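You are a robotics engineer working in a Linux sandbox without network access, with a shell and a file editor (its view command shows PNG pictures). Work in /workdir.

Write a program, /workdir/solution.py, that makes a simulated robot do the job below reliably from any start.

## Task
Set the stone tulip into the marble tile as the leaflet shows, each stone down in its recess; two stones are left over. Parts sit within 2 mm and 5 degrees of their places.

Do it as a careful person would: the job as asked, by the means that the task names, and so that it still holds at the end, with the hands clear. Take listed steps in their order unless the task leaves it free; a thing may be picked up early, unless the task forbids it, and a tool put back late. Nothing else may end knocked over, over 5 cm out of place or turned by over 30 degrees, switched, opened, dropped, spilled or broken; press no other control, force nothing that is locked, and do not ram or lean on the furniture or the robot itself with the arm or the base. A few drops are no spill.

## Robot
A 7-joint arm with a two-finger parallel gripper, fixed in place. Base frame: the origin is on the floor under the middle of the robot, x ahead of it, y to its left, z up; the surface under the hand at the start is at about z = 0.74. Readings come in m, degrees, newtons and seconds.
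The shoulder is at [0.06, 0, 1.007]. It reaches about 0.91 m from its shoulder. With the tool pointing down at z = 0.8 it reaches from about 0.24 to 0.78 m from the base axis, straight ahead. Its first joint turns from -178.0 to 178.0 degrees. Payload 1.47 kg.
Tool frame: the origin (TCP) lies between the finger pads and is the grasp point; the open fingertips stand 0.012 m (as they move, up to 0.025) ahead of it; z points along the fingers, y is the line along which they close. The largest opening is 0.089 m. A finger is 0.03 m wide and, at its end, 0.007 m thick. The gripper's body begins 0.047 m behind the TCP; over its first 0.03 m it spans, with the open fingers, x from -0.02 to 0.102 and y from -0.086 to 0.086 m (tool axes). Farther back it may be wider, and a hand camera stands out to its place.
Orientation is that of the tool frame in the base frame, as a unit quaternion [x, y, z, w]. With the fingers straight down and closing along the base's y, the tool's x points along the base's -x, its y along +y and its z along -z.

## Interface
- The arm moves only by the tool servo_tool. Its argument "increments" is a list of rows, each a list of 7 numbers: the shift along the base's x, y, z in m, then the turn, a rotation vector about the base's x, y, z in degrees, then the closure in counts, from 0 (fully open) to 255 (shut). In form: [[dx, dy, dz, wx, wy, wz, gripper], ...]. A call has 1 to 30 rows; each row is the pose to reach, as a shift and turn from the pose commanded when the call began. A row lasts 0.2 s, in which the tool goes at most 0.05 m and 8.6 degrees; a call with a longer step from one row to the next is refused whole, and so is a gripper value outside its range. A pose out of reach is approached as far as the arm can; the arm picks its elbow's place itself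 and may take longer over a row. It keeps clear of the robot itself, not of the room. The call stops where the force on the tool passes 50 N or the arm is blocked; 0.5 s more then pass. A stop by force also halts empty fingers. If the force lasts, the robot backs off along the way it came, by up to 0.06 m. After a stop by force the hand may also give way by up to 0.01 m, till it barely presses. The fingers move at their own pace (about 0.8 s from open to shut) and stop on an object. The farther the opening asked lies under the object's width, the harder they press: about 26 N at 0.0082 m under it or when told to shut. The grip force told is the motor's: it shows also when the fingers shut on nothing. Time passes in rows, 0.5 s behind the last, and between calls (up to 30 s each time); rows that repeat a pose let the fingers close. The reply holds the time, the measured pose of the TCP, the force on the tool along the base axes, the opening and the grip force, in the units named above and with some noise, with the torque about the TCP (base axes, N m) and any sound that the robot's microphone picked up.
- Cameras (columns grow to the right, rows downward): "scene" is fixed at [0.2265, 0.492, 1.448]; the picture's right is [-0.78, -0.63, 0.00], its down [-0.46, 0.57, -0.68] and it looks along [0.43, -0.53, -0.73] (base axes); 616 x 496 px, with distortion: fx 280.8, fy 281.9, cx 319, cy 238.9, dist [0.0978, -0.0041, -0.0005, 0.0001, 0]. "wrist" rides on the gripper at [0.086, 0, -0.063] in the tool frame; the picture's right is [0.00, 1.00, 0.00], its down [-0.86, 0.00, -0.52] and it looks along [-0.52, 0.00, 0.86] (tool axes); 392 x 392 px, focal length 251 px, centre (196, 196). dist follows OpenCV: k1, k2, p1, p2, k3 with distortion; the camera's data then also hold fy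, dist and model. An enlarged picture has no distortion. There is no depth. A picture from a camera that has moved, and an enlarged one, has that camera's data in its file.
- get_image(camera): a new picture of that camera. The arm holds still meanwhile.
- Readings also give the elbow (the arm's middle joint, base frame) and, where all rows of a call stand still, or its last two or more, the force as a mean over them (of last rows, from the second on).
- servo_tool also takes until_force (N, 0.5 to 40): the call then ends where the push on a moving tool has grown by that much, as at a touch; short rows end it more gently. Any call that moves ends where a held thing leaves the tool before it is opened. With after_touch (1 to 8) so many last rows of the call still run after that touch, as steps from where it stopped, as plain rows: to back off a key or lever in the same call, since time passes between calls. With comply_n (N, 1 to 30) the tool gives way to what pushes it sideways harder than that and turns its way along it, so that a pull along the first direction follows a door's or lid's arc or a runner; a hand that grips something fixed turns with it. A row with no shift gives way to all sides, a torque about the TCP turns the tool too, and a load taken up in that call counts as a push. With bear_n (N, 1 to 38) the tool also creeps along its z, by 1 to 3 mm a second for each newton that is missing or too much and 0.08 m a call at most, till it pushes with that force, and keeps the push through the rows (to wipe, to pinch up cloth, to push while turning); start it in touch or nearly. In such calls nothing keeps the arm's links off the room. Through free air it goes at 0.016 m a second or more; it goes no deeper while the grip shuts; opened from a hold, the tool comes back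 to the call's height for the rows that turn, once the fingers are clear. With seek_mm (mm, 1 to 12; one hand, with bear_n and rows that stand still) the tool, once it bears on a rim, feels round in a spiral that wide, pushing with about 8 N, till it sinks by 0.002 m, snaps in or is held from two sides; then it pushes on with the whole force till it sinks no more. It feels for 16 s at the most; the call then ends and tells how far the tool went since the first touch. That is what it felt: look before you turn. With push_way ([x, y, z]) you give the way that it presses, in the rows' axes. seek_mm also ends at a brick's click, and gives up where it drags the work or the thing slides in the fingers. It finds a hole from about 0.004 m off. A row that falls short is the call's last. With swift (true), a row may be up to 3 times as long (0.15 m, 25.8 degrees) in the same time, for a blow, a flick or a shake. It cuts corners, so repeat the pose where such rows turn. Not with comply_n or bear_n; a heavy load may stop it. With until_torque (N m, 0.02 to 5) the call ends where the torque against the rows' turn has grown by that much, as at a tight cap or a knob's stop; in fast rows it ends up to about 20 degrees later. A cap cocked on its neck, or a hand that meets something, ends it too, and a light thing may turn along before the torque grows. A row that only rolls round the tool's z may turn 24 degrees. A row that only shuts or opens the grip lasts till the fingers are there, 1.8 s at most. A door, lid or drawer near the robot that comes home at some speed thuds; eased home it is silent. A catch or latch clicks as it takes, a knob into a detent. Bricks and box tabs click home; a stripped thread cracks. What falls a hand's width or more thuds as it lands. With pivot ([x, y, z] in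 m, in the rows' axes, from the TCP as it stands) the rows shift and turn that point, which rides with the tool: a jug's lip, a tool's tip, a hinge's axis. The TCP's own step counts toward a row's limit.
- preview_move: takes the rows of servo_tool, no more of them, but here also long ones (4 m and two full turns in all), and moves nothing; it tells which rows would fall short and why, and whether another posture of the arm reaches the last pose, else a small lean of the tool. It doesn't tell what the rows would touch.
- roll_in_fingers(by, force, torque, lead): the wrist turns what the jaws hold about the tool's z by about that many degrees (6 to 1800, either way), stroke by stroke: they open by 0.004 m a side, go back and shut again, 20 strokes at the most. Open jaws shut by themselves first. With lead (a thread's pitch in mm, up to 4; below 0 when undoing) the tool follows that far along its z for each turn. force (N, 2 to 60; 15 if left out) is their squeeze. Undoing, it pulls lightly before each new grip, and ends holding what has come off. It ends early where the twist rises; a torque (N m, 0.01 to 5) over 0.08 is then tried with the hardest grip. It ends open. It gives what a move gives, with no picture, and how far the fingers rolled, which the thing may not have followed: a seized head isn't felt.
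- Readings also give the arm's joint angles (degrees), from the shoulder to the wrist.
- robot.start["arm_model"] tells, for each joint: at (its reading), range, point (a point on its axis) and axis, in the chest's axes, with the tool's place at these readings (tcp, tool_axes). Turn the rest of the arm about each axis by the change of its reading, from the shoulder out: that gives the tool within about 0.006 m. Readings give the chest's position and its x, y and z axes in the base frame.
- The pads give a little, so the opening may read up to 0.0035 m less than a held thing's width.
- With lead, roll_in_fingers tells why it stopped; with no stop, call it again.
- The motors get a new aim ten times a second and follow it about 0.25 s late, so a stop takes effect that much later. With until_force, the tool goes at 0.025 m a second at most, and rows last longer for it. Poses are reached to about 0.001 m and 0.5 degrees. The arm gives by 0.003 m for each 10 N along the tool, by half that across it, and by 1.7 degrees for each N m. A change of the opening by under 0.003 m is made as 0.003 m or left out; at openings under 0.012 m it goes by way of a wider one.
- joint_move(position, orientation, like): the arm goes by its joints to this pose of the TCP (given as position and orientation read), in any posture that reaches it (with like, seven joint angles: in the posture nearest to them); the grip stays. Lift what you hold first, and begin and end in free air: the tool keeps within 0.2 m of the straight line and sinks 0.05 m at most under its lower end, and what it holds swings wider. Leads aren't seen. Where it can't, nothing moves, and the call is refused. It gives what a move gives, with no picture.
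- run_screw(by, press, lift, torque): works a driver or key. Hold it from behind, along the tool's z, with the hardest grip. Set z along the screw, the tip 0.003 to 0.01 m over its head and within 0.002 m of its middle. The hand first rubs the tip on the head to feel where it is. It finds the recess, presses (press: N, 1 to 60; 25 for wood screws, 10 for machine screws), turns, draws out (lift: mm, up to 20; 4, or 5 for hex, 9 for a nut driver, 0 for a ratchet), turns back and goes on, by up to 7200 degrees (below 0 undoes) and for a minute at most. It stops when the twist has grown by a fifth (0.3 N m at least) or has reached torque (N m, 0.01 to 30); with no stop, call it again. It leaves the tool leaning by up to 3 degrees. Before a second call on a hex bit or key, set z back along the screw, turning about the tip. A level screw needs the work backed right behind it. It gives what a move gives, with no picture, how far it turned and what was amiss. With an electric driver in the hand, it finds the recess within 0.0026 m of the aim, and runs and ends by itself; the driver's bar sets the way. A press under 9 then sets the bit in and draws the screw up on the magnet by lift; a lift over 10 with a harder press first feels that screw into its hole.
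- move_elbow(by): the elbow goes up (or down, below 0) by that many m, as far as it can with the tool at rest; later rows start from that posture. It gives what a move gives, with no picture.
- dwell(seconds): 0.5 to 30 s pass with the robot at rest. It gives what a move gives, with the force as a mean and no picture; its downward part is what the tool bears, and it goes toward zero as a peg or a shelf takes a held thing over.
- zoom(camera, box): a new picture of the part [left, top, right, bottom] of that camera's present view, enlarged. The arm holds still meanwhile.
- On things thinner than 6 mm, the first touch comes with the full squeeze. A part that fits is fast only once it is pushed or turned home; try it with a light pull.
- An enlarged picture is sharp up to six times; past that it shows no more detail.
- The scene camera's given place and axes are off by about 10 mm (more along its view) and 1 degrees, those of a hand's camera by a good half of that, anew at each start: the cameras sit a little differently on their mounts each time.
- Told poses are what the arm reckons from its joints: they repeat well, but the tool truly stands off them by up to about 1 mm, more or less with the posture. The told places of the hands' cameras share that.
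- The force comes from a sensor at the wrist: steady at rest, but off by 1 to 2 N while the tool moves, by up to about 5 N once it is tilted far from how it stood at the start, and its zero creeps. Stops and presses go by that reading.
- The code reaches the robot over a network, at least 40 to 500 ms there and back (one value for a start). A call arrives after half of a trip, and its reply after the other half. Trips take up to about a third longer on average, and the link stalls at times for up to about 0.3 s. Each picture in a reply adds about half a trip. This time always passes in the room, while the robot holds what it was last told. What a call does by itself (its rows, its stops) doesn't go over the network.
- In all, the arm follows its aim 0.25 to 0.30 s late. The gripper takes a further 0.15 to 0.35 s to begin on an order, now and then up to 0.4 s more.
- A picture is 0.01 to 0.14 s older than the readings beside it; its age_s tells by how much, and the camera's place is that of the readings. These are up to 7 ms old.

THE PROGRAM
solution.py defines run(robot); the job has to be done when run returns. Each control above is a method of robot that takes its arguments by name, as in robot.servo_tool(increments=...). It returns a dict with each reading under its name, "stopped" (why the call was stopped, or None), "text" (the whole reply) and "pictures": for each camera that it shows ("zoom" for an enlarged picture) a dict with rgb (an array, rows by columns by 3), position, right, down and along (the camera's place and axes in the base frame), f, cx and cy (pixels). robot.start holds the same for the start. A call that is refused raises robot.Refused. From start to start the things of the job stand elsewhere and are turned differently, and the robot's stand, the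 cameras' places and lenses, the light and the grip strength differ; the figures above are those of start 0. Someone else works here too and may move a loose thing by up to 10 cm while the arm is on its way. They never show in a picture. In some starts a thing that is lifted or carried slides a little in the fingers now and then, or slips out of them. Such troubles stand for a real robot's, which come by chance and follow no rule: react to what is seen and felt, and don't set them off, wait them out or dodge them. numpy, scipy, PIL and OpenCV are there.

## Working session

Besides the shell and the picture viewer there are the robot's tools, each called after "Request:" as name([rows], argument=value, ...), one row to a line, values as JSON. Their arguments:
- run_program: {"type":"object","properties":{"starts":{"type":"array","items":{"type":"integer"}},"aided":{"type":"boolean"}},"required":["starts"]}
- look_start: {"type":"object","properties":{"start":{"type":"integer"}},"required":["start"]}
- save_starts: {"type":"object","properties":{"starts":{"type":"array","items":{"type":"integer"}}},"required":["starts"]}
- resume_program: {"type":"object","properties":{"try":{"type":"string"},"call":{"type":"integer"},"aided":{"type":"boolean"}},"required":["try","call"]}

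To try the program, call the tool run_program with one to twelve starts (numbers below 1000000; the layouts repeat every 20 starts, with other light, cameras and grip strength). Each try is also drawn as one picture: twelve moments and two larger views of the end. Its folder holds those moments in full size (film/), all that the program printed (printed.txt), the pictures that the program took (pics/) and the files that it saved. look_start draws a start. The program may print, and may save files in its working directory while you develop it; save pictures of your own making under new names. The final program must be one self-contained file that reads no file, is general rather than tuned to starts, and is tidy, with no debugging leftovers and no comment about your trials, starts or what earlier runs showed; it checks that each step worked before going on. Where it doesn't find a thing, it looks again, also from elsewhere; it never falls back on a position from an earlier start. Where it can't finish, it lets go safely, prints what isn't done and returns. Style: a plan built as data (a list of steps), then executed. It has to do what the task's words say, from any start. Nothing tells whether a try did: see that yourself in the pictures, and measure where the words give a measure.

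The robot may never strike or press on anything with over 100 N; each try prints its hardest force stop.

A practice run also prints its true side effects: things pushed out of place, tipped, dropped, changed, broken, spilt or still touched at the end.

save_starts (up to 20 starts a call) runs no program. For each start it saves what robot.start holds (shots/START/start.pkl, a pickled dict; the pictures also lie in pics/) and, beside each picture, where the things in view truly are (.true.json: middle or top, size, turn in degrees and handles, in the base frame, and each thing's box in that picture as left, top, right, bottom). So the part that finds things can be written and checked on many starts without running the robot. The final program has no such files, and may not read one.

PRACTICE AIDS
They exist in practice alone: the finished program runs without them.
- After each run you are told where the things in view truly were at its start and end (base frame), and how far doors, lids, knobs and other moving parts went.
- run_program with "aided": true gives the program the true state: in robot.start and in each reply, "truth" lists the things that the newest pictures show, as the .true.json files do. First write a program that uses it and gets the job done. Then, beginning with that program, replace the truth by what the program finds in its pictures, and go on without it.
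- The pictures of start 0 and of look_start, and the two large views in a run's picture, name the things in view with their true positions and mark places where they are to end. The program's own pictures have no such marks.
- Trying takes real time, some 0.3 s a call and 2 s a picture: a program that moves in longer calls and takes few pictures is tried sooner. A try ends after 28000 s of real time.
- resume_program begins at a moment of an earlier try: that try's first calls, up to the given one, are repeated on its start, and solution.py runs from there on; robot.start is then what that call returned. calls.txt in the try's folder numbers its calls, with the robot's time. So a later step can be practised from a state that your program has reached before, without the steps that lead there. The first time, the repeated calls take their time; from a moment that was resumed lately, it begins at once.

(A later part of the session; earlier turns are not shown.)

```bash
cd /workdir && cat mk.sh && wc -l src/*.py && cat src/1_model.py src/2_vision.py
```

```text
#!/bin/bash
cd /workdir
cat src/[0-8]*.py > solution.py
[ "$1" = final ] || cat dev/debug.py >> solution.py
python -c "import solution" && wc -l solution.py
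  220 src/1_model.py
  413 src/2_vision.py
  147 src/3_arm.py
  114 src/4_table.py
  516 src/5_job.py
 1410 total
"""Set the stone tulip into the marble tile, in the order of the leaflet.

Poses are 4x4 matrices in the base frame.  The "hand" frame is the tool frame turned upright:
z points up the fingers, x toward the wrist camera, and the jaws close along y.  A stone's frame
lies in the middle of its underside, the tile's frame in the middle of its top.
"""
from contextlib import suppress
from dataclasses import dataclass
from functools import cached_property, partial

import cv2
import numpy as np
from numpy.linalg import inv, norm
from scipy.ndimage import gaussian_filter1d
from scipy.optimize import least_squares
from scipy.spatial import ConvexHull
from scipy.spatial.transform import Rotation

MM = 0.001
UP = np.array([0.0, 0.0, 1.0])


class Setback(Exception):
    """A step did not work out; the message says what was seen or felt."""


# ---------------------------------------------------------------- geometry

def frame(x=0.0, y=0.0, z=0.0, yaw=0.0, pitch=0.0, roll=0.0):
    """A pose from metres and degrees; positive pitch raises the x axis."""
    pose = np.eye(4)
    pose[:3, :3] = Rotation.from_euler("ZYX", [yaw, -pitch, roll], degrees=True).as_matrix()
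    pose[:3, 3] = x, y, z
    return pose


def numbers(pose):
    """The six arguments of frame() that give this pose."""
    yaw, pitch, roll = Rotation.from_matrix(pose[:3, :3]).as_euler("ZYX", degrees=True)
    return np.array([*pose[:3, 3], yaw, -pitch, roll])


def apply(pose, points):
    return np.asarray(points, float) @ pose[:3, :3].T + pose[:3, 3]


def raised(pose, height):
    return frame(z=height) @ pose


def wrap(angle, period=360.0):
    return (angle + period / 2) % period - period / 2


def slant(pose):
    """Degrees between the pose's z axis and the vertical."""
    return np.degrees(np.arccos(np.clip(pose[2, 2], -1, 1)))


def turn_between(first, second):
    """The rotation vector (degrees, base axes) that leads from one pose to another."""
    return Rotation.from_matrix(second[:3, :3] @ first[:3, :3].T).as_rotvec(degrees=True)


def at_height(outline, z):
    return np.column_stack([outline, np.broadcast_to(z, len(outline))])


def box(xs, ys, zs):
    return np.stack(np.meshgrid(xs, ys, zs), -1).reshape(-1, 3)


def mirrored(right_half):
    """An anticlockwise outline (m) from its right half (mm), listed bottom to top."""
    half = np.array(right_half, float) * MM
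    return np.vstack([half, half[::-1] * [-1, 1]])


def lens(width, length):
    return mirrored([(width / 2 * (1 - 0.9 * t * t), length / 2 * t) for t in np.linspace(-1, 1, 7)])


def disc(radius):
    angles = np.radians(np.arange(-78.75, 90, 22.5))
    return mirrored(radius * np.column_stack([np.cos(angles), np.sin(angles)]))


def area(outline):
    return cv2.contourArea((outline / MM).astype(np.float32)) * MM ** 2


def centroid(outline):
    moments = cv2.moments((outline / MM).astype(np.float32))
    return np.array([moments["m10"], moments["m01"]]) / moments["m00"] * MM


def along_polygon(corners, spacing):
    """Points spread along a closed polygon, clear of its corners, and the tangents there."""
    points, tangents = [], []
    for start, end in zip(corners, np.roll(corners, -1, axis=0)):
        side = end - start
        count = max(1, int(norm(side) / spacing))
        points += [start + side * (k + 1) / (count + 1) for k in range(count)]
        tangents += [side / norm(side)] * count
    return np.array(points), np.array(tangents)


def along_outline(outline, spacing):
    """Points spread along a level outline, and the outward normals there."""
    points, tangents = along_polygon(at_height(outline, 0.0), spacing)
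    return points, np.cross(tangents, UP)


# ---------------------------------------------------------------- the kit and the plan

@dataclass(frozen=True, eq=False)
class Kind:
    name: str
    outline: np.ndarray
    symmetry: float     # the least turn, in degrees, that maps the outline on itself
    hue: float          # in degrees; None for black
    grips: tuple        # firm grips: where the hand's origin lies (x, y in mm) and its heading


@dataclass(frozen=True)
class Step:
    name: str
    kind: Kind
    x: float            # the recess in the tile's frame, in mm and degrees
    y: float
    turn: float

    def seat(self, tile):
        """The pose of the stone when it is down in this recess."""
        return tile @ frame(self.x * MM, self.y * MM, -RECESS_DEPTH, self.turn)


STONE_HEIGHT, STONE_BEVEL = 13 * MM, 0.8 * MM
RECESS_DEPTH, RECESS_PLAY, RECESS_BEVEL = 5 * MM, 0.5 * MM, 1 * MM
TILE_OUTLINE, TILE_HEIGHT = mirrored([(120, -100), (120, 100)]), 18 * MM
LEAFLET_LEAN, LEAFLET_HEIGHT = 22.0, 0.28
ROUGH_TABLE_HEIGHT = 0.74

VASE = Kind("blue vase", mirrored([(12, -18), (22, -2), (22, 8), (16, 18)]), 360, 228,
            ((0, 0, 0), (0, 3, 90)))
LEAF = Kind("green leaf", lens(20, 58), 180, 141, ((0, 0, 90),))
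PETAL = Kind("red petal", lens(24, 52), 180, 5, ((0, 0, 90),))
TEARDROP = Kind("orange teardrop",
                mirrored([(3.7, -22), (9, -18), (11, -11), (10.1, -0.5), (6.6, 11), (1.1, 22)]),
                360, 33, ((0, -6, 90),))
ROUND = Kind("teal round", disc(12), 22.5, 174, tuple((0, 0, k * 22.5) for k in range(8)))
SQUARE = Kind("purple square", mirrored([(9, -11), (11, -9), (11, 9), (9, 11)]), 90, 273,
              ((0, 0, 0), (0, 0, 90)))
SPARE_PETAL = Kind("yellow petal", lens(24, 52), 180, 53, ())
SPARE_ROUND = Kind("black round", disc(12), 22.5, None, ())
KINDS = (VASE, LEAF, PETAL, TEARDROP, ROUND, SQUARE, SPARE_PETAL, SPARE_ROUND)

PLAN = [
    Step("vase", VASE, 0, -68, 0),
    Step("left leaf", LEAF, -44, -18, 52),
    Step("right leaf", LEAF, 44, -18, -52),
    Step("middle petal", PETAL, 0, 60, 0),
    Step("left teardrop", TEARDROP, -41, 48, 24),
    Step("right teardrop", TEARDROP, 41, 48, -24),
    Step("left round", ROUND, -91, 46, 0),
    Step("right round", ROUND, 91, 46, 0),
    Step("left square", SQUARE, -84, -64, 45),
    Step("right square", SQUARE, 84, -64, 45),
]


def prism(kind):
    return np.vstack([at_height(kind.outline, 0.0), at_height(kind.outline, STONE_HEIGHT)])


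def middle_of(kind, pose):
    return apply(pose, [*centroid(kind.outline), STONE_HEIGHT / 2])


def bevelled_prism(kind):
    face = kind.outline * (1 - 2 * STONE_BEVEL / np.ptp(kind.outline, axis=0))
    return np.vstack([at_height(face, 0.0), at_height(kind.outline, STONE_BEVEL),
                      at_height(kind.outline, STONE_HEIGHT - STONE_BEVEL), at_height(face, STONE_HEIGHT)])


# ---------------------------------------------------------------- the hand's build

FULL_OPENING = 0.0887
FINGER_HALF_WIDTH = 15 * MM
PAD_GIVE = 0.45 * MM
TOOL_TO_HAND = frame(roll=180)


def fingertip_drop(opening):
    """How far the fingertips stand ahead of the hand's origin at this opening."""
    return np.interp(opening / MM, [0, 22, 33, 44, 54, 68, 89],
                     [24.2, 25, 24.7, 23.5, 22.3, 19.4, 12.2]) * MM


def finger_hulls(opening):
    """Convex bodies that enclose the fingers and their links, in the hand's frame."""
    tip, inner = -fingertip_drop(opening), opening / 2
    finger = [(inner, tip), (inner + 0.009, tip), (inner + 0.015, tip + 0.012), (inner + 0.015, 0.045),
              (inner, 0.045)]
    link = [(inner, 0.012), (inner + 0.028, 0.012), (0.075, 0.045), (inner, 0.045)]
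    return [np.array([(x, side * y, z) for x in (-0.016, 0.016) for y, z in section])
            for side in (-1, 1) for section in (finger, link)]


def hand_probes(opening, drop):
    """Points on the fingers, between them and on the hand's body, for clearance checks."""
    inner = opening / 2
    width = np.linspace(-FINGER_HALF_WIDTH, FINGER_HALF_WIDTH, 7)
    tips = [0, inner / 2, inner, inner + 0.004, inner + 0.0075]
    shanks = [inner, inner + 0.007, inner + 0.013]
    half = np.vstack([box(width, tips, [-drop, 0.007 - drop]),
                      box(width, shanks, np.array([0.014, 0.022, 0.03, 0.04]) - drop),
                      box(np.linspace(-0.03, 0.115, 8), [0, 0.03, 0.06, 0.086], [0.04, 0.09, 0.15])])
    return np.vstack([half, half * [1, -1, 1]])


# ---------------------------------------------------------------- pictures

def camera_pose(picture):
    pose = np.eye(4)
    axes = np.column_stack([picture["right"], picture["down"], picture["along"]])
    pose[:3, :3] = Rotation.from_matrix(axes).as_matrix()
    pose[:3, 3] = picture["position"]
    return pose


class View:
    """A wrist picture, with the pose of the hand and the camera's mount on it."""

    def __init__(self, picture, hand, mount, opening):
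        self.rgb = np.asarray(picture["rgb"], np.float32)
        self.focal = picture["f"]
        self.centre = np.array([picture["cx"], picture["cy"]]) - 0.5
        self.hand, self.mount, self.opening = hand, mount, opening

    @property
    def camera(self):
        return self.hand @ self.mount

    def project(self, points):
        local = apply(inv(self.camera), points)
        return self.focal * local[..., :2] / np.maximum(local[..., 2:], 0.01) + self.centre

    def on_plane(self, pixels, height):
        """Where the rays through these pixels meet a level plane."""
        camera = self.camera
        rays = at_height((np.atleast_2d(pixels) - self.centre) / self.focal, 1.0) @ camera[:3, :3].T
        return camera[:3, 3] + rays * (height - camera[2, 3]) / np.minimum(rays[:, 2:], -0.05)

    def open_pixels(self, hidden=()):
        """1 where the picture is covered neither by a finger nor by a given convex body."""
        mask = np.ones(self.rgb.shape[:2], np.uint8)
        for body in hidden:
            corners = cv2.convexHull(np.round(self.project(body)).astype(np.int32))
            cv2.fillConvexPoly(mask, corners, 0)
            cv2.polylines(mask, [corners], True, 0, 5)
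        return mask

    def fingers(self):
        return [apply(self.hand, hull) for hull in finger_hulls(self.opening)]

    def sample(self, image, pixels):
        return cv2.remap(image, pixels.astype(np.float32), None, cv2.INTER_LINEAR)

    def sight(self, hidden=()):
        """This view with the mask of what neither the fingers nor the given bodies cover."""
        return self, self.open_pixels([*self.fingers(), *hidden])

    @cached_property
    def colours(self):
        return Colours(self)

    def pixels_across(self, length, point):
        return length / apply(inv(self.camera), point)[2] * self.focal


class Grid:
    """A level raster: rows run along the base's y, columns along its x."""

    def __init__(self, corner, size, cell):
        self.corner, self.cell = np.array(corner, float), cell
        self.shape = (int(size[1] / cell), int(size[0] / cell))

    def points(self, height):
        rows, columns = np.indices(self.shape)
        return np.dstack([self.place(np.dstack([columns, rows])), np.full(self.shape, height)])

    def place(self, cells):
        return self.corner + np.asarray(cells) * self.cell

    def cells(self, points):
        return np.round((np.asarray(points)[..., :2] - self.corner) / self.cell).astype(np.int32)

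    def read(self, raster, points):
        cells = np.clip(self.cells(points), 0, [self.shape[1] - 1, self.shape[0] - 1])
        return raster[cells[..., 1], cells[..., 0]]

    def fill(self, raster, points, value):
        cv2.fillConvexPoly(raster, cv2.convexHull(self.cells(points)), value)


# ---------------------------------------------------------------- fitting a model to edges

def stone_edges(kind, sunk=False, jaws=None):
    """A function that gives points and tangents on a level stone's edges, as seen from an eye.

    A `sunk` stone has its lower edges hidden; `jaws` is the line along which pads press on it.
    """
    points, normals = along_outline(kind.outline, 1.6 * MM)
    shoulder = points + (STONE_HEIGHT - STONE_BEVEL) * UP
    crown = points + STONE_HEIGHT * UP - STONE_BEVEL * normals
    if jaws is not None:
        spans = points @ jaws
        covered = spans - np.clip(spans, spans.min() + PAD_GIVE, spans.max() - PAD_GIVE)
        shoulder += np.outer(np.abs(covered), UP) - np.outer(covered, jaws)

    def visible(eye):
        sight = (eye - points) / norm(eye - points, axis=1, keepdims=True)
        facing = np.sum(sight * normals, axis=1)
        top = np.where((facing + sight[:, 2] < 0)[:, None], crown, shoulder)
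        foot, bevel = (facing > 0.2) & (not sunk), (facing > 0.4) & (jaws is not None)
        return (np.vstack([top, points[foot] + STONE_BEVEL * UP, crown[bevel]]),
                np.cross(UP, np.vstack([normals, normals[foot], normals[bevel]])))
    return visible


def stone_contour(kind):
    """Like stone_edges, for a stone in any attitude, but only the edges that bound its image."""
    corners = bevelled_prism(kind)

    def visible(eye):
        rays = Rotation.align_vectors([UP], [-eye])[0].apply(corners - eye)
        return along_polygon(corners[ConvexHull(rays[:, :2] / rays[:, 2:]).vertices], 1.6 * MM)
    return visible


def tile_edges(empty_steps):
    """The tile's rim and its empty recesses; the tangents have the white marble on their left."""
    rim, rim_normals = along_outline(TILE_OUTLINE, 5 * MM)
    points, normals = [np.zeros((0, 3))], [np.zeros((0, 3))]
    for step in empty_steps:
        pose = frame(step.x * MM, step.y * MM, 0, step.turn)
        outline, outward = along_outline(step.kind.outline, 3 * MM)
        points.append(apply(pose, outline + RECESS_PLAY * outward))
        normals.append(outward @ pose[:3, :3].T)
    points, normals = np.vstack(points), np.vstack(normals)

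    def visible(eye):
        bevel_hidden = (np.sum((eye - points) * (UP - normals), axis=1) < 0)[:, None]
        brink = points + RECESS_BEVEL * np.where(bevel_hidden, normals, -UP)
        return np.vstack([rim, brink]), np.cross(UP, np.vstack([rim_normals, -normals]))
    return visible


def edge_candidates(view, mask, model, pose, reach, bright_inside):
    """Search across each visible model edge for steps in the picture.

    Gives, for each edge point, how it moves with the six numbers of the pose, and the offsets
    and strengths of the four clearest steps.  Offsets are in metres across the line of sight.
    """
    local, tangents = model(apply(inv(pose), view.camera[:3, 3]))
    points = apply(pose, local)
    pixels = view.project(points)
    ahead = view.project(apply(pose, local + 0.5 * MM * tangents)) - pixels
    across = np.column_stack([-ahead[:, 1], ahead[:, 0]]) / (norm(ahead, axis=1, keepdims=True) + 1e-9)
    pixel_size = apply(inv(view.camera), points)[:, 2] / view.focal
    seen = view.sample(mask, pixels[None])[0] > 0
    seen &= np.all((pixels > 3) & (pixels < np.array(mask.shape[::-1]) - 4), axis=1)
    if not seen.any():
        return np.zeros((0, 6)), np.zeros((0, 4)), np.zeros((0, 4)), np.zeros(0)
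    local, pixels, ahead, across, pixel_size = (a[seen] for a in (local, pixels, ahead, across, pixel_size))

    span = int(reach / np.median(pixel_size)) + 5
    offsets = np.arange(-span, span + 0.1, 0.5)
    lines = pixels[:, None] + offsets[:, None] * across[:, None]
    lines = np.clip(lines, 0, np.array(mask.shape[::-1]) - 1)
    profile = np.mean([view.sample(view.rgb, np.clip(lines + k * ahead[:, None], 0, len(mask) - 1))
                       for k in (-1, -0.5, 0, 0.5, 1)], axis=0)
    slope = 2 * gaussian_filter1d(profile, 1.6, axis=1, order=1, mode="nearest")
    change = np.maximum(-slope.mean(2), 0) if bright_inside else norm(slope, axis=2) / np.sqrt(3)
    level = gaussian_filter1d(profile.mean(2), 5, axis=1, mode="nearest") + 20

    before, here, after = change[:, :-2], change[:, 1:-1], change[:, 2:]
    contrast = np.where((here > before) & (here >= after), here / level[:, 1:-1], 0)
    where = offsets[1:-1] + 0.25 * (after - before) / np.maximum(2 * here - before - after, 1e-6)
    best = np.argsort(-contrast, axis=1)[:, :4]
    contrast, where = (np.take_along_axis(a, best, axis=1) for a in (contrast, where))
    faint = 0.07 if bright_inside else 0.035
    strength = contrast ** 2 / (contrast ** 2 + faint ** 2)

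    motion = np.column_stack([
        np.sum((view.project(apply(pose @ frame(*nudge), local)) - pixels) * across, axis=1) / nudge.sum()
        for nudge in np.diag([1e-4] * 3 + [0.05] * 3)])
    return motion * pixel_size[:, None], where * pixel_size[:, None], strength, pixel_size


@dataclass
class Fit:
    pose: np.ndarray
    support: float      # the share of the visible model edges that the pictures confirm


def fit_edges(sights, model, guess, spread, reach, bright_inside=False, starts=40):
    """Move a model from `guess` onto the edges in the pictures.

    `sights` pairs views with masks of their usable pixels; `spread` tells how far each of the
    six numbers of the pose may plausibly be off, and `reach` how far the edges may be.
    """
    spread = np.array(spread, float) * [MM, MM, MM, 1, 1, 1]
    scatter = np.random.default_rng(0).normal(size=(starts, 6)) * np.arange(starts)[:, None].clip(0, 1)
    pose, support = guess, 0.0
    for search, trials in ((reach, scatter), (reach / 3, scatter[:starts // 4 + 1] / 4), (MM, scatter[:1])):
        found = [edge_candidates(view, mask, model, pose, search, bright_inside) for view, mask in sights]
        motion, offsets, strength, pixel_size = (np.concatenate(a) for a in zip(*found))
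        if len(motion) < 15:
            return Fit(guess, 0.0)
        motion = motion * spread
        tolerance = np.hypot(0.25 * MM, 0.5 * pixel_size)
        trust = 16 / len(motion) / (0.5 * tolerance) ** 2
        drift = numbers(inv(guess) @ pose) / spread
        steps = trials.copy()
        for width in np.r_[np.geomspace(search / 4, 0.05 * MM, 9), 0, 0]:
            gaps = offsets - (steps @ motion.T)[..., None]
            match = strength * np.exp(-0.5 * gaps ** 2 / (tolerance[:, None] ** 2 + width ** 2))
            gaps = np.take_along_axis(gaps, match.argmax(2)[..., None], axis=2)[..., 0]
            match = match.max(2)
            weighted = (match * trust)[..., None] * motion
            normal = weighted.transpose(0, 2, 1) @ motion + np.eye(6)
            pull = np.sum(weighted * gaps[..., None], axis=1) - (steps + drift)
            steps += np.linalg.solve(normal, pull[..., None])[..., 0]
        best = np.argmax(match.mean(1) - 0.004 * np.sum((steps + drift) ** 2, axis=1))
        pose, support = pose @ frame(*steps[best] * spread), match[best].mean()
    return Fit(pose, support)


# ---------------------------------------------------------------- finding things

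def spot_tile(view, height):
    """The level pose at which the tile's pattern matches the picture best, and the match."""
    cell = 3 * MM
    grid = Grid(view.camera[:2, 3] - 0.6, (1.2, 1.2), cell)
    whiteness = cv2.GaussianBlur(view.rgb.min(2), (0, 0), 0.8)
    pixels = view.project(grid.points(height))
    usable = view.sample(view.sight()[1], pixels) > 0
    flat = np.where(usable, view.sample(whiteness, pixels), np.median(whiteness)).astype(np.float32)
    flat += np.random.default_rng(0).normal(0, 2, flat.shape).astype(np.float32)
    stamp = Grid((-0.165, -0.165), (0.333, 0.333), cell)
    best = (-1.0, None)
    for yaw in range(0, 360, 4):
        pattern = np.zeros(stamp.shape, np.float32)
        stamp.fill(pattern, apply(frame(yaw=yaw), at_height(TILE_OUTLINE, 0.0)), 1.0)
        for step in PLAN:
            stamp.fill(pattern, apply(step.seat(frame(yaw=yaw)), prism(step.kind)), -1.0)
        _, score, _, corner = cv2.minMaxLoc(cv2.matchTemplate(flat, pattern, cv2.TM_CCOEFF_NORMED))
        if score > best[0]:
            best = (score, frame(*(grid.place(corner) - stamp.corner), height, yaw))
    return Fit(best[1], best[0])


class Colours:
    """Tells the table, paper and the kinds of stone apart in one picture."""

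    def __init__(self, view):
        hsv = cv2.cvtColor(cv2.GaussianBlur(view.rgb, (0, 0), 0.7) / 255, cv2.COLOR_RGB2HSV)
        self.hue, self.saturation, self.value = np.moveaxis(hsv, -1, 0)
        self.usable = view.sight()[1] > 0
        self.table = self.usable & (abs(self.hue - 130) < 55) & (abs(self.saturation - 0.21) < 0.15)
        self.table_value = (np.median(self.value[self.table]) if self.table.mean() > 0.05
                            else 0.5 * np.median(self.value))
        middle = view.on_plane(np.array(self.hue.shape) / 2, ROUGH_TABLE_HEIGHT)[0]
        window = 2 * int(np.clip(view.pixels_across(0.045, middle), 10, 100)) + 1
        self.surroundings = cv2.medianBlur((255 * self.value).astype(np.uint8), window) / 255
        self.bright = self.value > 1.25 * np.maximum(self.surroundings, self.table_value)

    def bare(self):
        return self.table & (self.value > 0.5 * self.table_value)

    def paper(self):
        return self.usable & (self.value > 1.25 * self.table_value) & (self.saturation < 0.25) & (self.hue < 90)

    def stone(self, kind):
        """A stone's lit top: vivid, or in glare pale but brighter than its surroundings."""
        if kind.hue is None:
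            return self.usable & (self.value < 0.65 * np.minimum(self.surroundings, self.table_value))
        vivid = (self.saturation > 0.42) & (self.value > 0.7 * self.table_value)
        glaring = self.bright & (self.saturation > (0.24 if kind.hue < 90 else 0.08))
        return self.usable & (abs(wrap(self.hue - kind.hue)) < 27) & (vivid | glaring)

    def whole_stone(self, kind):
        """Its shaded sides as well."""
        return self.stone(kind) | self.usable & (abs(wrap(self.hue - kind.hue)) < 20) & (self.saturation > 0.45)

    def tinted(self, kind):
        """Whatever may belong to such a stone, also where it pales against the marble."""
        pale = (self.saturation > (0.24 if kind.hue < 90 else 0.1)) & (self.value > 0.8 * self.surroundings)
        return self.whole_stone(kind) | pale & (abs(wrap(self.hue - kind.hue)) < 30)

    def hue_doubt(self, kind, pixels):
        """How far these pixels' hue is from a kind's, or None if another kind explains it better.

        Overexposure turns orange into yellow, so that those two may both stay in doubt.
        """
        if kind.hue is None:
            return 0.0 if np.median(self.saturation[pixels]) < 0.3 else None
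        hue = kind.hue + np.median(wrap(self.hue[pixels] - kind.hue))
        nearest = min(abs(wrap(hue - other.hue)) for other in KINDS if other.hue is not None)
        overexposed = kind is TEARDROP and hue > kind.hue and np.median(self.value[pixels]) > 0.95
        return abs(hue - kind.hue) / 10 if overexposed or abs(hue - kind.hue) < nearest + 2 else None


@dataclass(eq=False)
class Patch:
    """Something of a stone's colour and size that lies on the table or on the tile."""
    kind: Kind
    outline: np.ndarray
    top: float
    doubt: float = 0.0      # grows as its hue and size differ from those of its kind

    @property
    def middle(self):
        return centroid(self.outline)


def blobs(mask, grain):
    """The outlines of the areas in a mask that are wider than `grain` pixels."""
    kernel = cv2.getStructuringElement(cv2.MORPH_ELLIPSE, (2 * int(grain / 2) + 1,) * 2)
    mask = cv2.morphologyEx(mask.astype(np.uint8), cv2.MORPH_OPEN, kernel)
    return cv2.findContours(mask, cv2.RETR_EXTERNAL, cv2.CHAIN_APPROX_NONE)[0]


def spot_stones(view, table):
    """The patches of every kind in a picture of the table."""
    colours, patches = view.colours, []
    for kind in KINDS:
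        for contour in blobs(colours.stone(kind), 3):
            if len(contour) < 14 or contour.min() == 0 or contour.max() == len(view.rgb) - 1:
                continue
            hull = cv2.convexHull(contour)[:, 0]
            top = table.floor_under(view.on_plane(hull.mean(0), table.height + TILE_HEIGHT)[0]) + STONE_HEIGHT
            outline = view.on_plane(hull, top - STONE_BEVEL)[:, :2]
            size = area(outline) / area(kind.outline)
            inside = cv2.drawContours(np.zeros(view.rgb.shape[:2], np.uint8), [contour], 0, 1, cv2.FILLED)
            doubt = colours.hue_doubt(kind, inside > 0)
            if doubt is not None and 0.3 < size < 2.6 and np.ptp(outline, axis=0).max() < 0.08:
                patches.append(Patch(kind, outline, top, doubt + abs(np.log(size))))
    return patches


def silhouette(view, kind, target, table):
    """The convex outline, in pixels, of a stone of this kind near the target, or None."""
    colours = view.colours
    everywhere = np.indices(view.rgb.shape[:2])[::-1].reshape(2, -1).T
    off_tile = ~table.on_tile(view.on_plane(everywhere, table.tile[2, 3]), 3 * MM).reshape(colours.hue.shape)
    unset = view.open_pixels([apply(step.seat(table.tile), prism(step.kind)) for step in table.filled]) > 0
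    mask = (colours.whole_stone(kind) | colours.bright & off_tile & colours.usable) & unset
    aim = tuple(map(float, view.project(target)))
    near = [contour for contour in blobs(mask, view.pixels_across(2 * MM, target))
            if cv2.pointPolygonTest(contour, aim, True) > -view.pixels_across(12 * MM, target)]
    if not near or sum(map(cv2.contourArea, near)) < view.pixels_across(8 * MM, target) ** 2:
        return None
    return cv2.convexHull(np.vstack(near))[:, 0].astype(float)


def shows_colour(view, kind, pose):
    """Whether a stone at this pose would be seen in its own colour."""
    inside = view.open_pixels([apply(pose, prism(kind))]) == 0
    return inside.any() and view.colours.tinted(kind)[inside].mean() > 0.2


def fit_lying_stone(view, kind, guess, reach=4 * MM):
    spread = (reach / MM / 2, reach / MM / 2, 0.4, 5, 0.2, 0.2)
    return fit_edges([view.sight()], stone_edges(kind), guess, spread, reach)


def search_lying_stone(view, kind, middle, floor):
    """The pose of a stone that lies flat with its middle about here, however it is turned."""
    count = int(np.ceil(kind.symmetry / 15))
    guesses = [frame(*middle, floor, yaw) @ frame(*-centroid(kind.outline))
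               for yaw in np.arange(count) * kind.symmetry / count]
    return max((fit_lying_stone(view, kind, guess, 7 * MM) for guess in guesses), key=lambda fit: fit.support)


def search_any_attitude(views, outlines, kind):
    """The pose of a stone that may lean or stand on edge, from its silhouettes in several views.

    Each line that touches a silhouette spans a plane that touches the stone.  For any attitude
    these planes fix the position; the attitudes that suit them best are then fitted to the edges.
    """
    ways = disc(1000)
    normals, levels = [], []
    for view, outline in zip(views, outlines):
        reach = np.max((outline - view.centre) / view.focal @ ways.T, axis=0)
        planes = np.column_stack([ways, -reach]) @ view.camera[:3, :3].T
        normals.append(planes)
        levels.append(planes @ view.camera[:3, 3])
    normals, levels = np.vstack(normals), np.concatenate(levels)
    attitudes = Rotation.random(6000, 0).as_matrix()
    room = levels - np.max(normals @ attitudes @ prism(kind).T, axis=2)
    places = room @ np.linalg.pinv(normals).T
    misfit = np.sum(np.minimum(np.abs(places @ normals.T - room), 3 * MM), axis=1)
    fits = []
    for index in np.argsort(misfit)[:24]:
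        guess = frame(*places[index])
        guess[:3, :3] = attitudes[index]
        fits.append(fit_edges([view.sight() for view in views], stone_contour(kind), guess,
                              (2, 2, 2, 8, 8, 8), 6 * MM))
    return max(fits, key=lambda fit: fit.support)


def calibrated_mount(views, tiles, touched_height):
    """The camera's true mount and the tile's pose, from views of the tile and a touch on it."""
    corners = at_height(TILE_OUTLINE, 0.0)
    seen = [apply(inv(view.camera) @ tile, corners) for view, tile in zip(views, tiles)]
    x, y, z, yaw = numbers(tiles[0])[:4]

    def unpack(guess):
        shift = guess * [MM, MM, MM, 1, 1, 1, MM, MM, MM, 1]
        return views[0].mount @ frame(*shift[:6]), frame(*(shift[6:] + [x, y, z, yaw]))

    def misfit(guess):
        mount, tile = unpack(guess)
        gaps = [apply(view.hand @ mount, points) - apply(tile, corners) for view, points in zip(views, seen)]
        touch = 0.0 if touched_height is None else 3 * (tile[2, 3] - touched_height)
        return np.r_[np.ravel(gaps) / MM, touch / MM, guess[:6] / 50]

    solution = least_squares(misfit, np.zeros(10))
    return *unpack(solution.x), np.abs(solution.fun[:-7]).max() * MM
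```

```bash
cd /workdir && cat src/3_arm.py src/4_table.py
```

```text
# ---------------------------------------------------------------- the arm

ROW_SECONDS = 0.2
WRIST_HEIGHT, WRIST_OFFSET = 0.247, 0.076       # from the hand's origin to the wrist's middle
WRIST_RANGE = (0.24, 0.6435)                    # the wrist's distance from the shoulder
TWIST_LIMIT = 150.0                             # of the hand's heading, from straight outward


class Arm:
    """Moves the hand, works the jaws and takes pictures."""

    def __init__(self, robot):
        self.robot = robot
        self.reading = robot.start
        self.aim = self.pose
        self.closure = 0
        self.shoulder = np.add(robot.start["chest position"], robot.start["arm_model"]["point"][0])
        self.lens = robot.start["pictures"]["wrist"]
        self.told_mount = inv(self.pose) @ camera_pose(self.lens)
        self.mount = self.told_mount

    @property
    def pose(self):
        tool = frame(*self.reading["position"])
        tool[:3, :3] = Rotation.from_quat(self.reading["orientation"]).as_matrix()
        return tool @ TOOL_TO_HAND

    @property
    def opening(self):
        return self.reading["width"]

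    def bearing(self, place):
        return np.degrees(np.arctan2(place[1] - self.shoulder[1], place[0] - self.shoulder[0]))

    def distance(self, place):
        return norm(np.asarray(place)[:2] - self.shoulder[:2])

    def polar(self, distance, bearing):
        return self.shoulder[:2] + distance * frame(yaw=bearing)[:2, 0]

    def twist(self, pose):
        return wrap(np.degrees(np.arctan2(pose[1, 0], pose[0, 0])) - self.bearing(pose[:3, 3]))

    def reaches(self, pose):
        to_shoulder = (self.shoulder - pose[:3, 3]) @ pose[:3, :3] - [0, 0, WRIST_HEIGHT]
        stretch = np.hypot(norm(to_shoulder[:2]) - WRIST_OFFSET, to_shoulder[2])
        return WRIST_RANGE[0] < stretch < WRIST_RANGE[1] and abs(self.twist(pose)) < TWIST_LIMIT

    def is_wound_up(self):
        """Whether the joints have drifted so far round that they may soon meet their limits."""
        base, _, upper_arm, _, forearm, _, _ = self.reading["joint angles"]
        return abs(base - self.bearing(self.aim[:3, 3])) > 95 or abs(upper_arm) > 105 or abs(forearm) > 130

    def course(self, start, goal):
        """The numbers of both poses, with headings between which the wrist can turn."""
        ends = np.array([numbers(start), numbers(goal)])
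        ends[:, 3] = [self.bearing(pose[:3, 3]) + self.twist(pose) for pose in (start, goal)]
        return ends

    def rows(self, poses):
        return [[*map(float, pose[:3, 3] - self.aim[:3, 3]), *map(float, turn_between(self.aim, pose)),
                 self.closure] for pose in poses]

    def follow(self, poses, **options):
        """Run through these poses in one call; True if the hand got to the last of them."""
        start, goal = self.aim, poses[-1]
        self.reading = self.robot.servo_tool(increments=self.rows(poses), **options)
        here = self.pose
        arrived = (not self.reading["stopped"] and norm(here[:3, 3] - goal[:3, 3]) < 2.5 * MM
                   and norm(turn_between(here, goal)) < 1.2)
        way = goal[:3, 3] - start[:3, 3]
        if arrived:
            self.aim = goal.copy()
            self.aim[:3, 3] += 0.1 * (here[:3, 3] - goal[:3, 3])
        elif "until_force" in options and not self.reading["stopped"]:
            self.aim = goal.copy()
        elif "until_force" in options and norm(turn_between(here, goal)) < 0.6:
            share = (here[:3, 3] - start[:3, 3]) @ way / (way @ way)
            self.aim = frame(*way * (share - 1)) @ goal
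        else:
            self.aim = here
        return arrived

    def glide(self, goal, speed=0.2, tries=2):
        """Go through free air, starting and stopping softly."""
        for _ in range(tries):
            start, end = self.course(self.aim, goal)
            change = end - start
            count = 1.5 * max(norm(change[:3]) / (speed * ROW_SECONDS), np.abs(change[3:]).sum() / 8.2, 1)
            legs = int(np.ceil(count / 28))
            time = np.linspace(0, 1, int(np.ceil(count / legs)) + 1)[1:]
            eased = np.r_[time * time * (3 - 2 * time), 1]
            if all(self.follow([frame(*start + change * (leg + share) / legs) for share in eased])
                   for leg in range(legs)):
                return
            if self.reading["stopped"]:
                raise Setback(f"the move was {self.reading['stopped']}")
        raise Setback("the arm fell short of its goal")

    def feel(self, goal, force, step=1.5 * MM):
        """Creep to the goal; True if the hand got there without meeting that force."""
        start, end = self.course(self.aim, goal)
        count = int(np.clip(norm(end[:3] - start[:3]) / step, 2, 29))
        shares = np.r_[np.linspace(0, 1, count + 1)[1:], 1]
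        return self.follow([frame(*start + (end - start) * share) for share in shares], until_force=force)

    def seek(self, force, radius):
        """Bear down and feel round for a hole."""
        self.reading = self.robot.servo_tool(increments=self.rows([self.aim] * 10), bear_n=force,
                                             seek_mm=radius / MM, push_way=[0, 0, -1])
        self.aim = self.pose

    def set_jaws(self, opening):
        closure = int(round(255 * np.clip(1 - opening / FULL_OPENING, 0, 1)))
        if closure != self.closure:
            self.closure = closure
            self.follow([self.aim] * 5)

    def unwind(self, goal):
        """Take the plain elbow-up posture at this pose, from which every heading is in reach."""
        tool = goal @ TOOL_TO_HAND
        like = [self.bearing(goal[:3, 3]), 0, 0, 120, 0, 45, -self.twist(goal)]
        try:
            self.reading = self.robot.joint_move(
                position=tool[:3, 3].tolist(), orientation=Rotation.from_matrix(tool[:3, :3]).as_quat().tolist(),
                like=[float(angle) for angle in like])
            self.aim = goal if norm(self.pose[:3, 3] - goal[:3, 3]) < 2.5 * MM else self.pose
        except self.robot.Refused:
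            self.glide(goal)
        if self.reading["stopped"]:
            raise Setback(f"the move was {self.reading['stopped']}")

    def look(self, target=None, size=None):
        """A wrist picture; with a target, enlarged so that it spans about `size` there."""
        if target is None:
            picture = self.robot.get_image(camera="wrist")["pictures"]["wrist"]
        else:
            whole = View(self.lens, self.pose, self.mount, self.opening)
            full = len(whole.rgb)
            depth = apply(inv(whole.camera), target)[2]
            side = int(np.clip(size / depth * whole.focal, full / 5, full))
            left, top = (int(v) for v in np.clip(whole.project(target) - side / 2, 0, full - side))
            reply = self.robot.zoom(camera="wrist", box=[left, top, left + side, top + side])
            picture = reply["pictures"]["zoom"]
        return View(picture, camera_pose(picture) @ inv(self.told_mount), self.mount, self.opening)


# ---------------------------------------------------------------- what lies on the table

class Table:
    """The map of the work surface: tile, loose stones, leaflet and free room."""

    grid = Grid((0.0, -0.8), (1.3, 1.8), 2 * MM)

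    def __init__(self):
        self.height = ROUGH_TABLE_HEIGHT
        self.tile = None
        self.filled = []
        self.patches = []
        self.bare = np.zeros(self.grid.shape, bool)
        self.leaflet = np.zeros(self.grid.shape, np.float32)

    @property
    def empty(self):
        return [step for step in PLAN if step not in self.filled]

    def on_tile(self, points, margin=0.0):
        local = apply(inv(self.tile), points)[..., :2]
        return np.all(np.abs(local) < TILE_OUTLINE.max(0) + margin, axis=-1)

    def floor_under(self, point):
        return self.height + (TILE_HEIGHT if self.on_tile(point) else 0.0)

    def is_set(self, patch):
        return any(step.kind is patch.kind and norm(step.seat(self.tile)[:2, 3] - patch.middle) < 12 * MM
                   for step in self.filled)

    def chart(self, views):
        """Draw the map anew from pictures that cover the table."""
        points = self.grid.points(self.height)
        seen, bare, paper = (np.zeros(self.grid.shape, np.float32) for _ in range(3))
        found = []
        for view in views:
            colours, pixels = view.colours, view.project(points)
            for total, mask in ((seen, colours.usable), (bare, colours.bare()), (paper, colours.paper())):
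                total += view.sample(mask.astype(np.float32), pixels)
            found += spot_stones(view, self)
        self.bare = bare > 0.5 * seen + 0.1
        self.chart_leaflet((paper > 0.5 * seen + 0.1) & ~self.on_tile(points, 0.03), points)

        self.patches = []
        for patch in sorted(found, key=lambda patch: (patch.kind.hue is None, patch.doubt)):
            is_shadow = patch.kind.hue is None and self.near(patch.middle, 0.028)
            is_known = any(other.kind is patch.kind for other in self.near(patch.middle, 0.018))
            if not is_shadow and not is_known and self.may_be_loose(patch):
                self.patches.append(patch)

    def chart_leaflet(self, paper, points):
        """The leaflet stands on the longest edge of its white area that faces the robot."""
        paper = cv2.morphologyEx(paper.astype(np.uint8), cv2.MORPH_OPEN, np.ones((5, 5)))
        paper = cv2.morphologyEx(paper, cv2.MORPH_CLOSE, np.ones((9, 9)))
        contours = cv2.findContours(paper, cv2.RETR_EXTERNAL, cv2.CHAIN_APPROX_SIMPLE)[0]
        edges = []
        for contour in contours:
            corners = self.grid.place(cv2.approxPolyDP(cv2.convexHull(contour), 3, True)[:, 0])
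            for start, end in zip(corners, np.roll(corners, -1, axis=0)):
                length = norm(end - start)
                if length > 0.2 and start[1] - end[1] > 0.8 * length:
                    edges.append((norm(start + end), start, end))
        if edges:
            _, start, end = min(edges, key=lambda edge: edge[0])
            along = (end - start) / norm(end - start)
            sideways = (points[..., :2] - (start + end) / 2) @ along
            behind = (points[..., :2] - start) @ [-along[1], along[0]] + 5 * MM
            rise = np.clip(behind / np.tan(np.radians(LEAFLET_LEAN)), 0, LEAFLET_HEIGHT)
            self.leaflet = np.where(np.abs(sideways) < norm(end - start) / 2 + 0.01, rise, 0).astype(np.float32)

    def may_be_loose(self, patch):
        """Stones lie on the tile or on bare table, which the leaflet's drawings and pots do not."""
        if self.on_tile([*patch.middle, patch.top], 5 * MM):
            return patch.kind.hue is not None and not self.is_set(patch)
        ring = np.vstack([patch.middle + disc(radius) for radius in (30, 38)])
        return self.grid.read(self.bare, ring).mean() > 0.4

    def near(self, place, distance=0.015):
        return [patch for patch in self.patches if norm(patch.middle - place[:2]) < distance]

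    def forget(self, place):
        gone = self.near(place)
        self.patches = [patch for patch in self.patches if patch not in gone]

    def note(self, kind, pose):
        body = apply(pose, prism(kind))
        self.patches.append(Patch(kind, body[ConvexHull(body[:, :2]).vertices, :2], body[:, 2].max()))

    def relief(self, without=None):
        """The height of whatever stands on each cell, leaving out the stone at `without`."""
        bodies = [(apply(self.tile, at_height(TILE_OUTLINE, 0.0)), TILE_HEIGHT)]
        bodies += [(apply(step.seat(self.tile), prism(step.kind)), TILE_HEIGHT - RECESS_DEPTH + STONE_HEIGHT)
                   for step in self.filled]
        left_out = [] if without is None else self.near(without)
        bodies += [(patch.outline, patch.top - self.height) for patch in self.patches if patch not in left_out]
        relief = np.zeros(self.grid.shape, np.float32)
        for outline, height in sorted(bodies, key=lambda body: body[1]):
            self.grid.fill(relief, outline, float(height))
        return np.maximum(cv2.dilate(relief, np.ones((3, 3))), self.leaflet) + self.height

    def is_clear(self, relief, pose, probes):
        points = apply(pose, probes)
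        return bool(np.all(points[:, 2] > self.grid.read(relief, points)))

    def free_spots(self, near, arm):
        """Places of bare table within easy reach, with room around them, nearest first."""
        taken = (self.relief() > self.height + MM) | ~self.bare
        room = cv2.distanceTransform((~taken).astype(np.uint8), cv2.DIST_L2, 3) * self.grid.cell
        spots = [arm.polar(distance, bearing) for distance in np.arange(0.42, 0.61, 0.02)
                 for bearing in range(-60, 80, 3)]
        spots = [spot for spot in spots if self.grid.read(room, spot) > 0.06]
        return sorted(spots, key=lambda spot: norm(spot - near[:2]))
```

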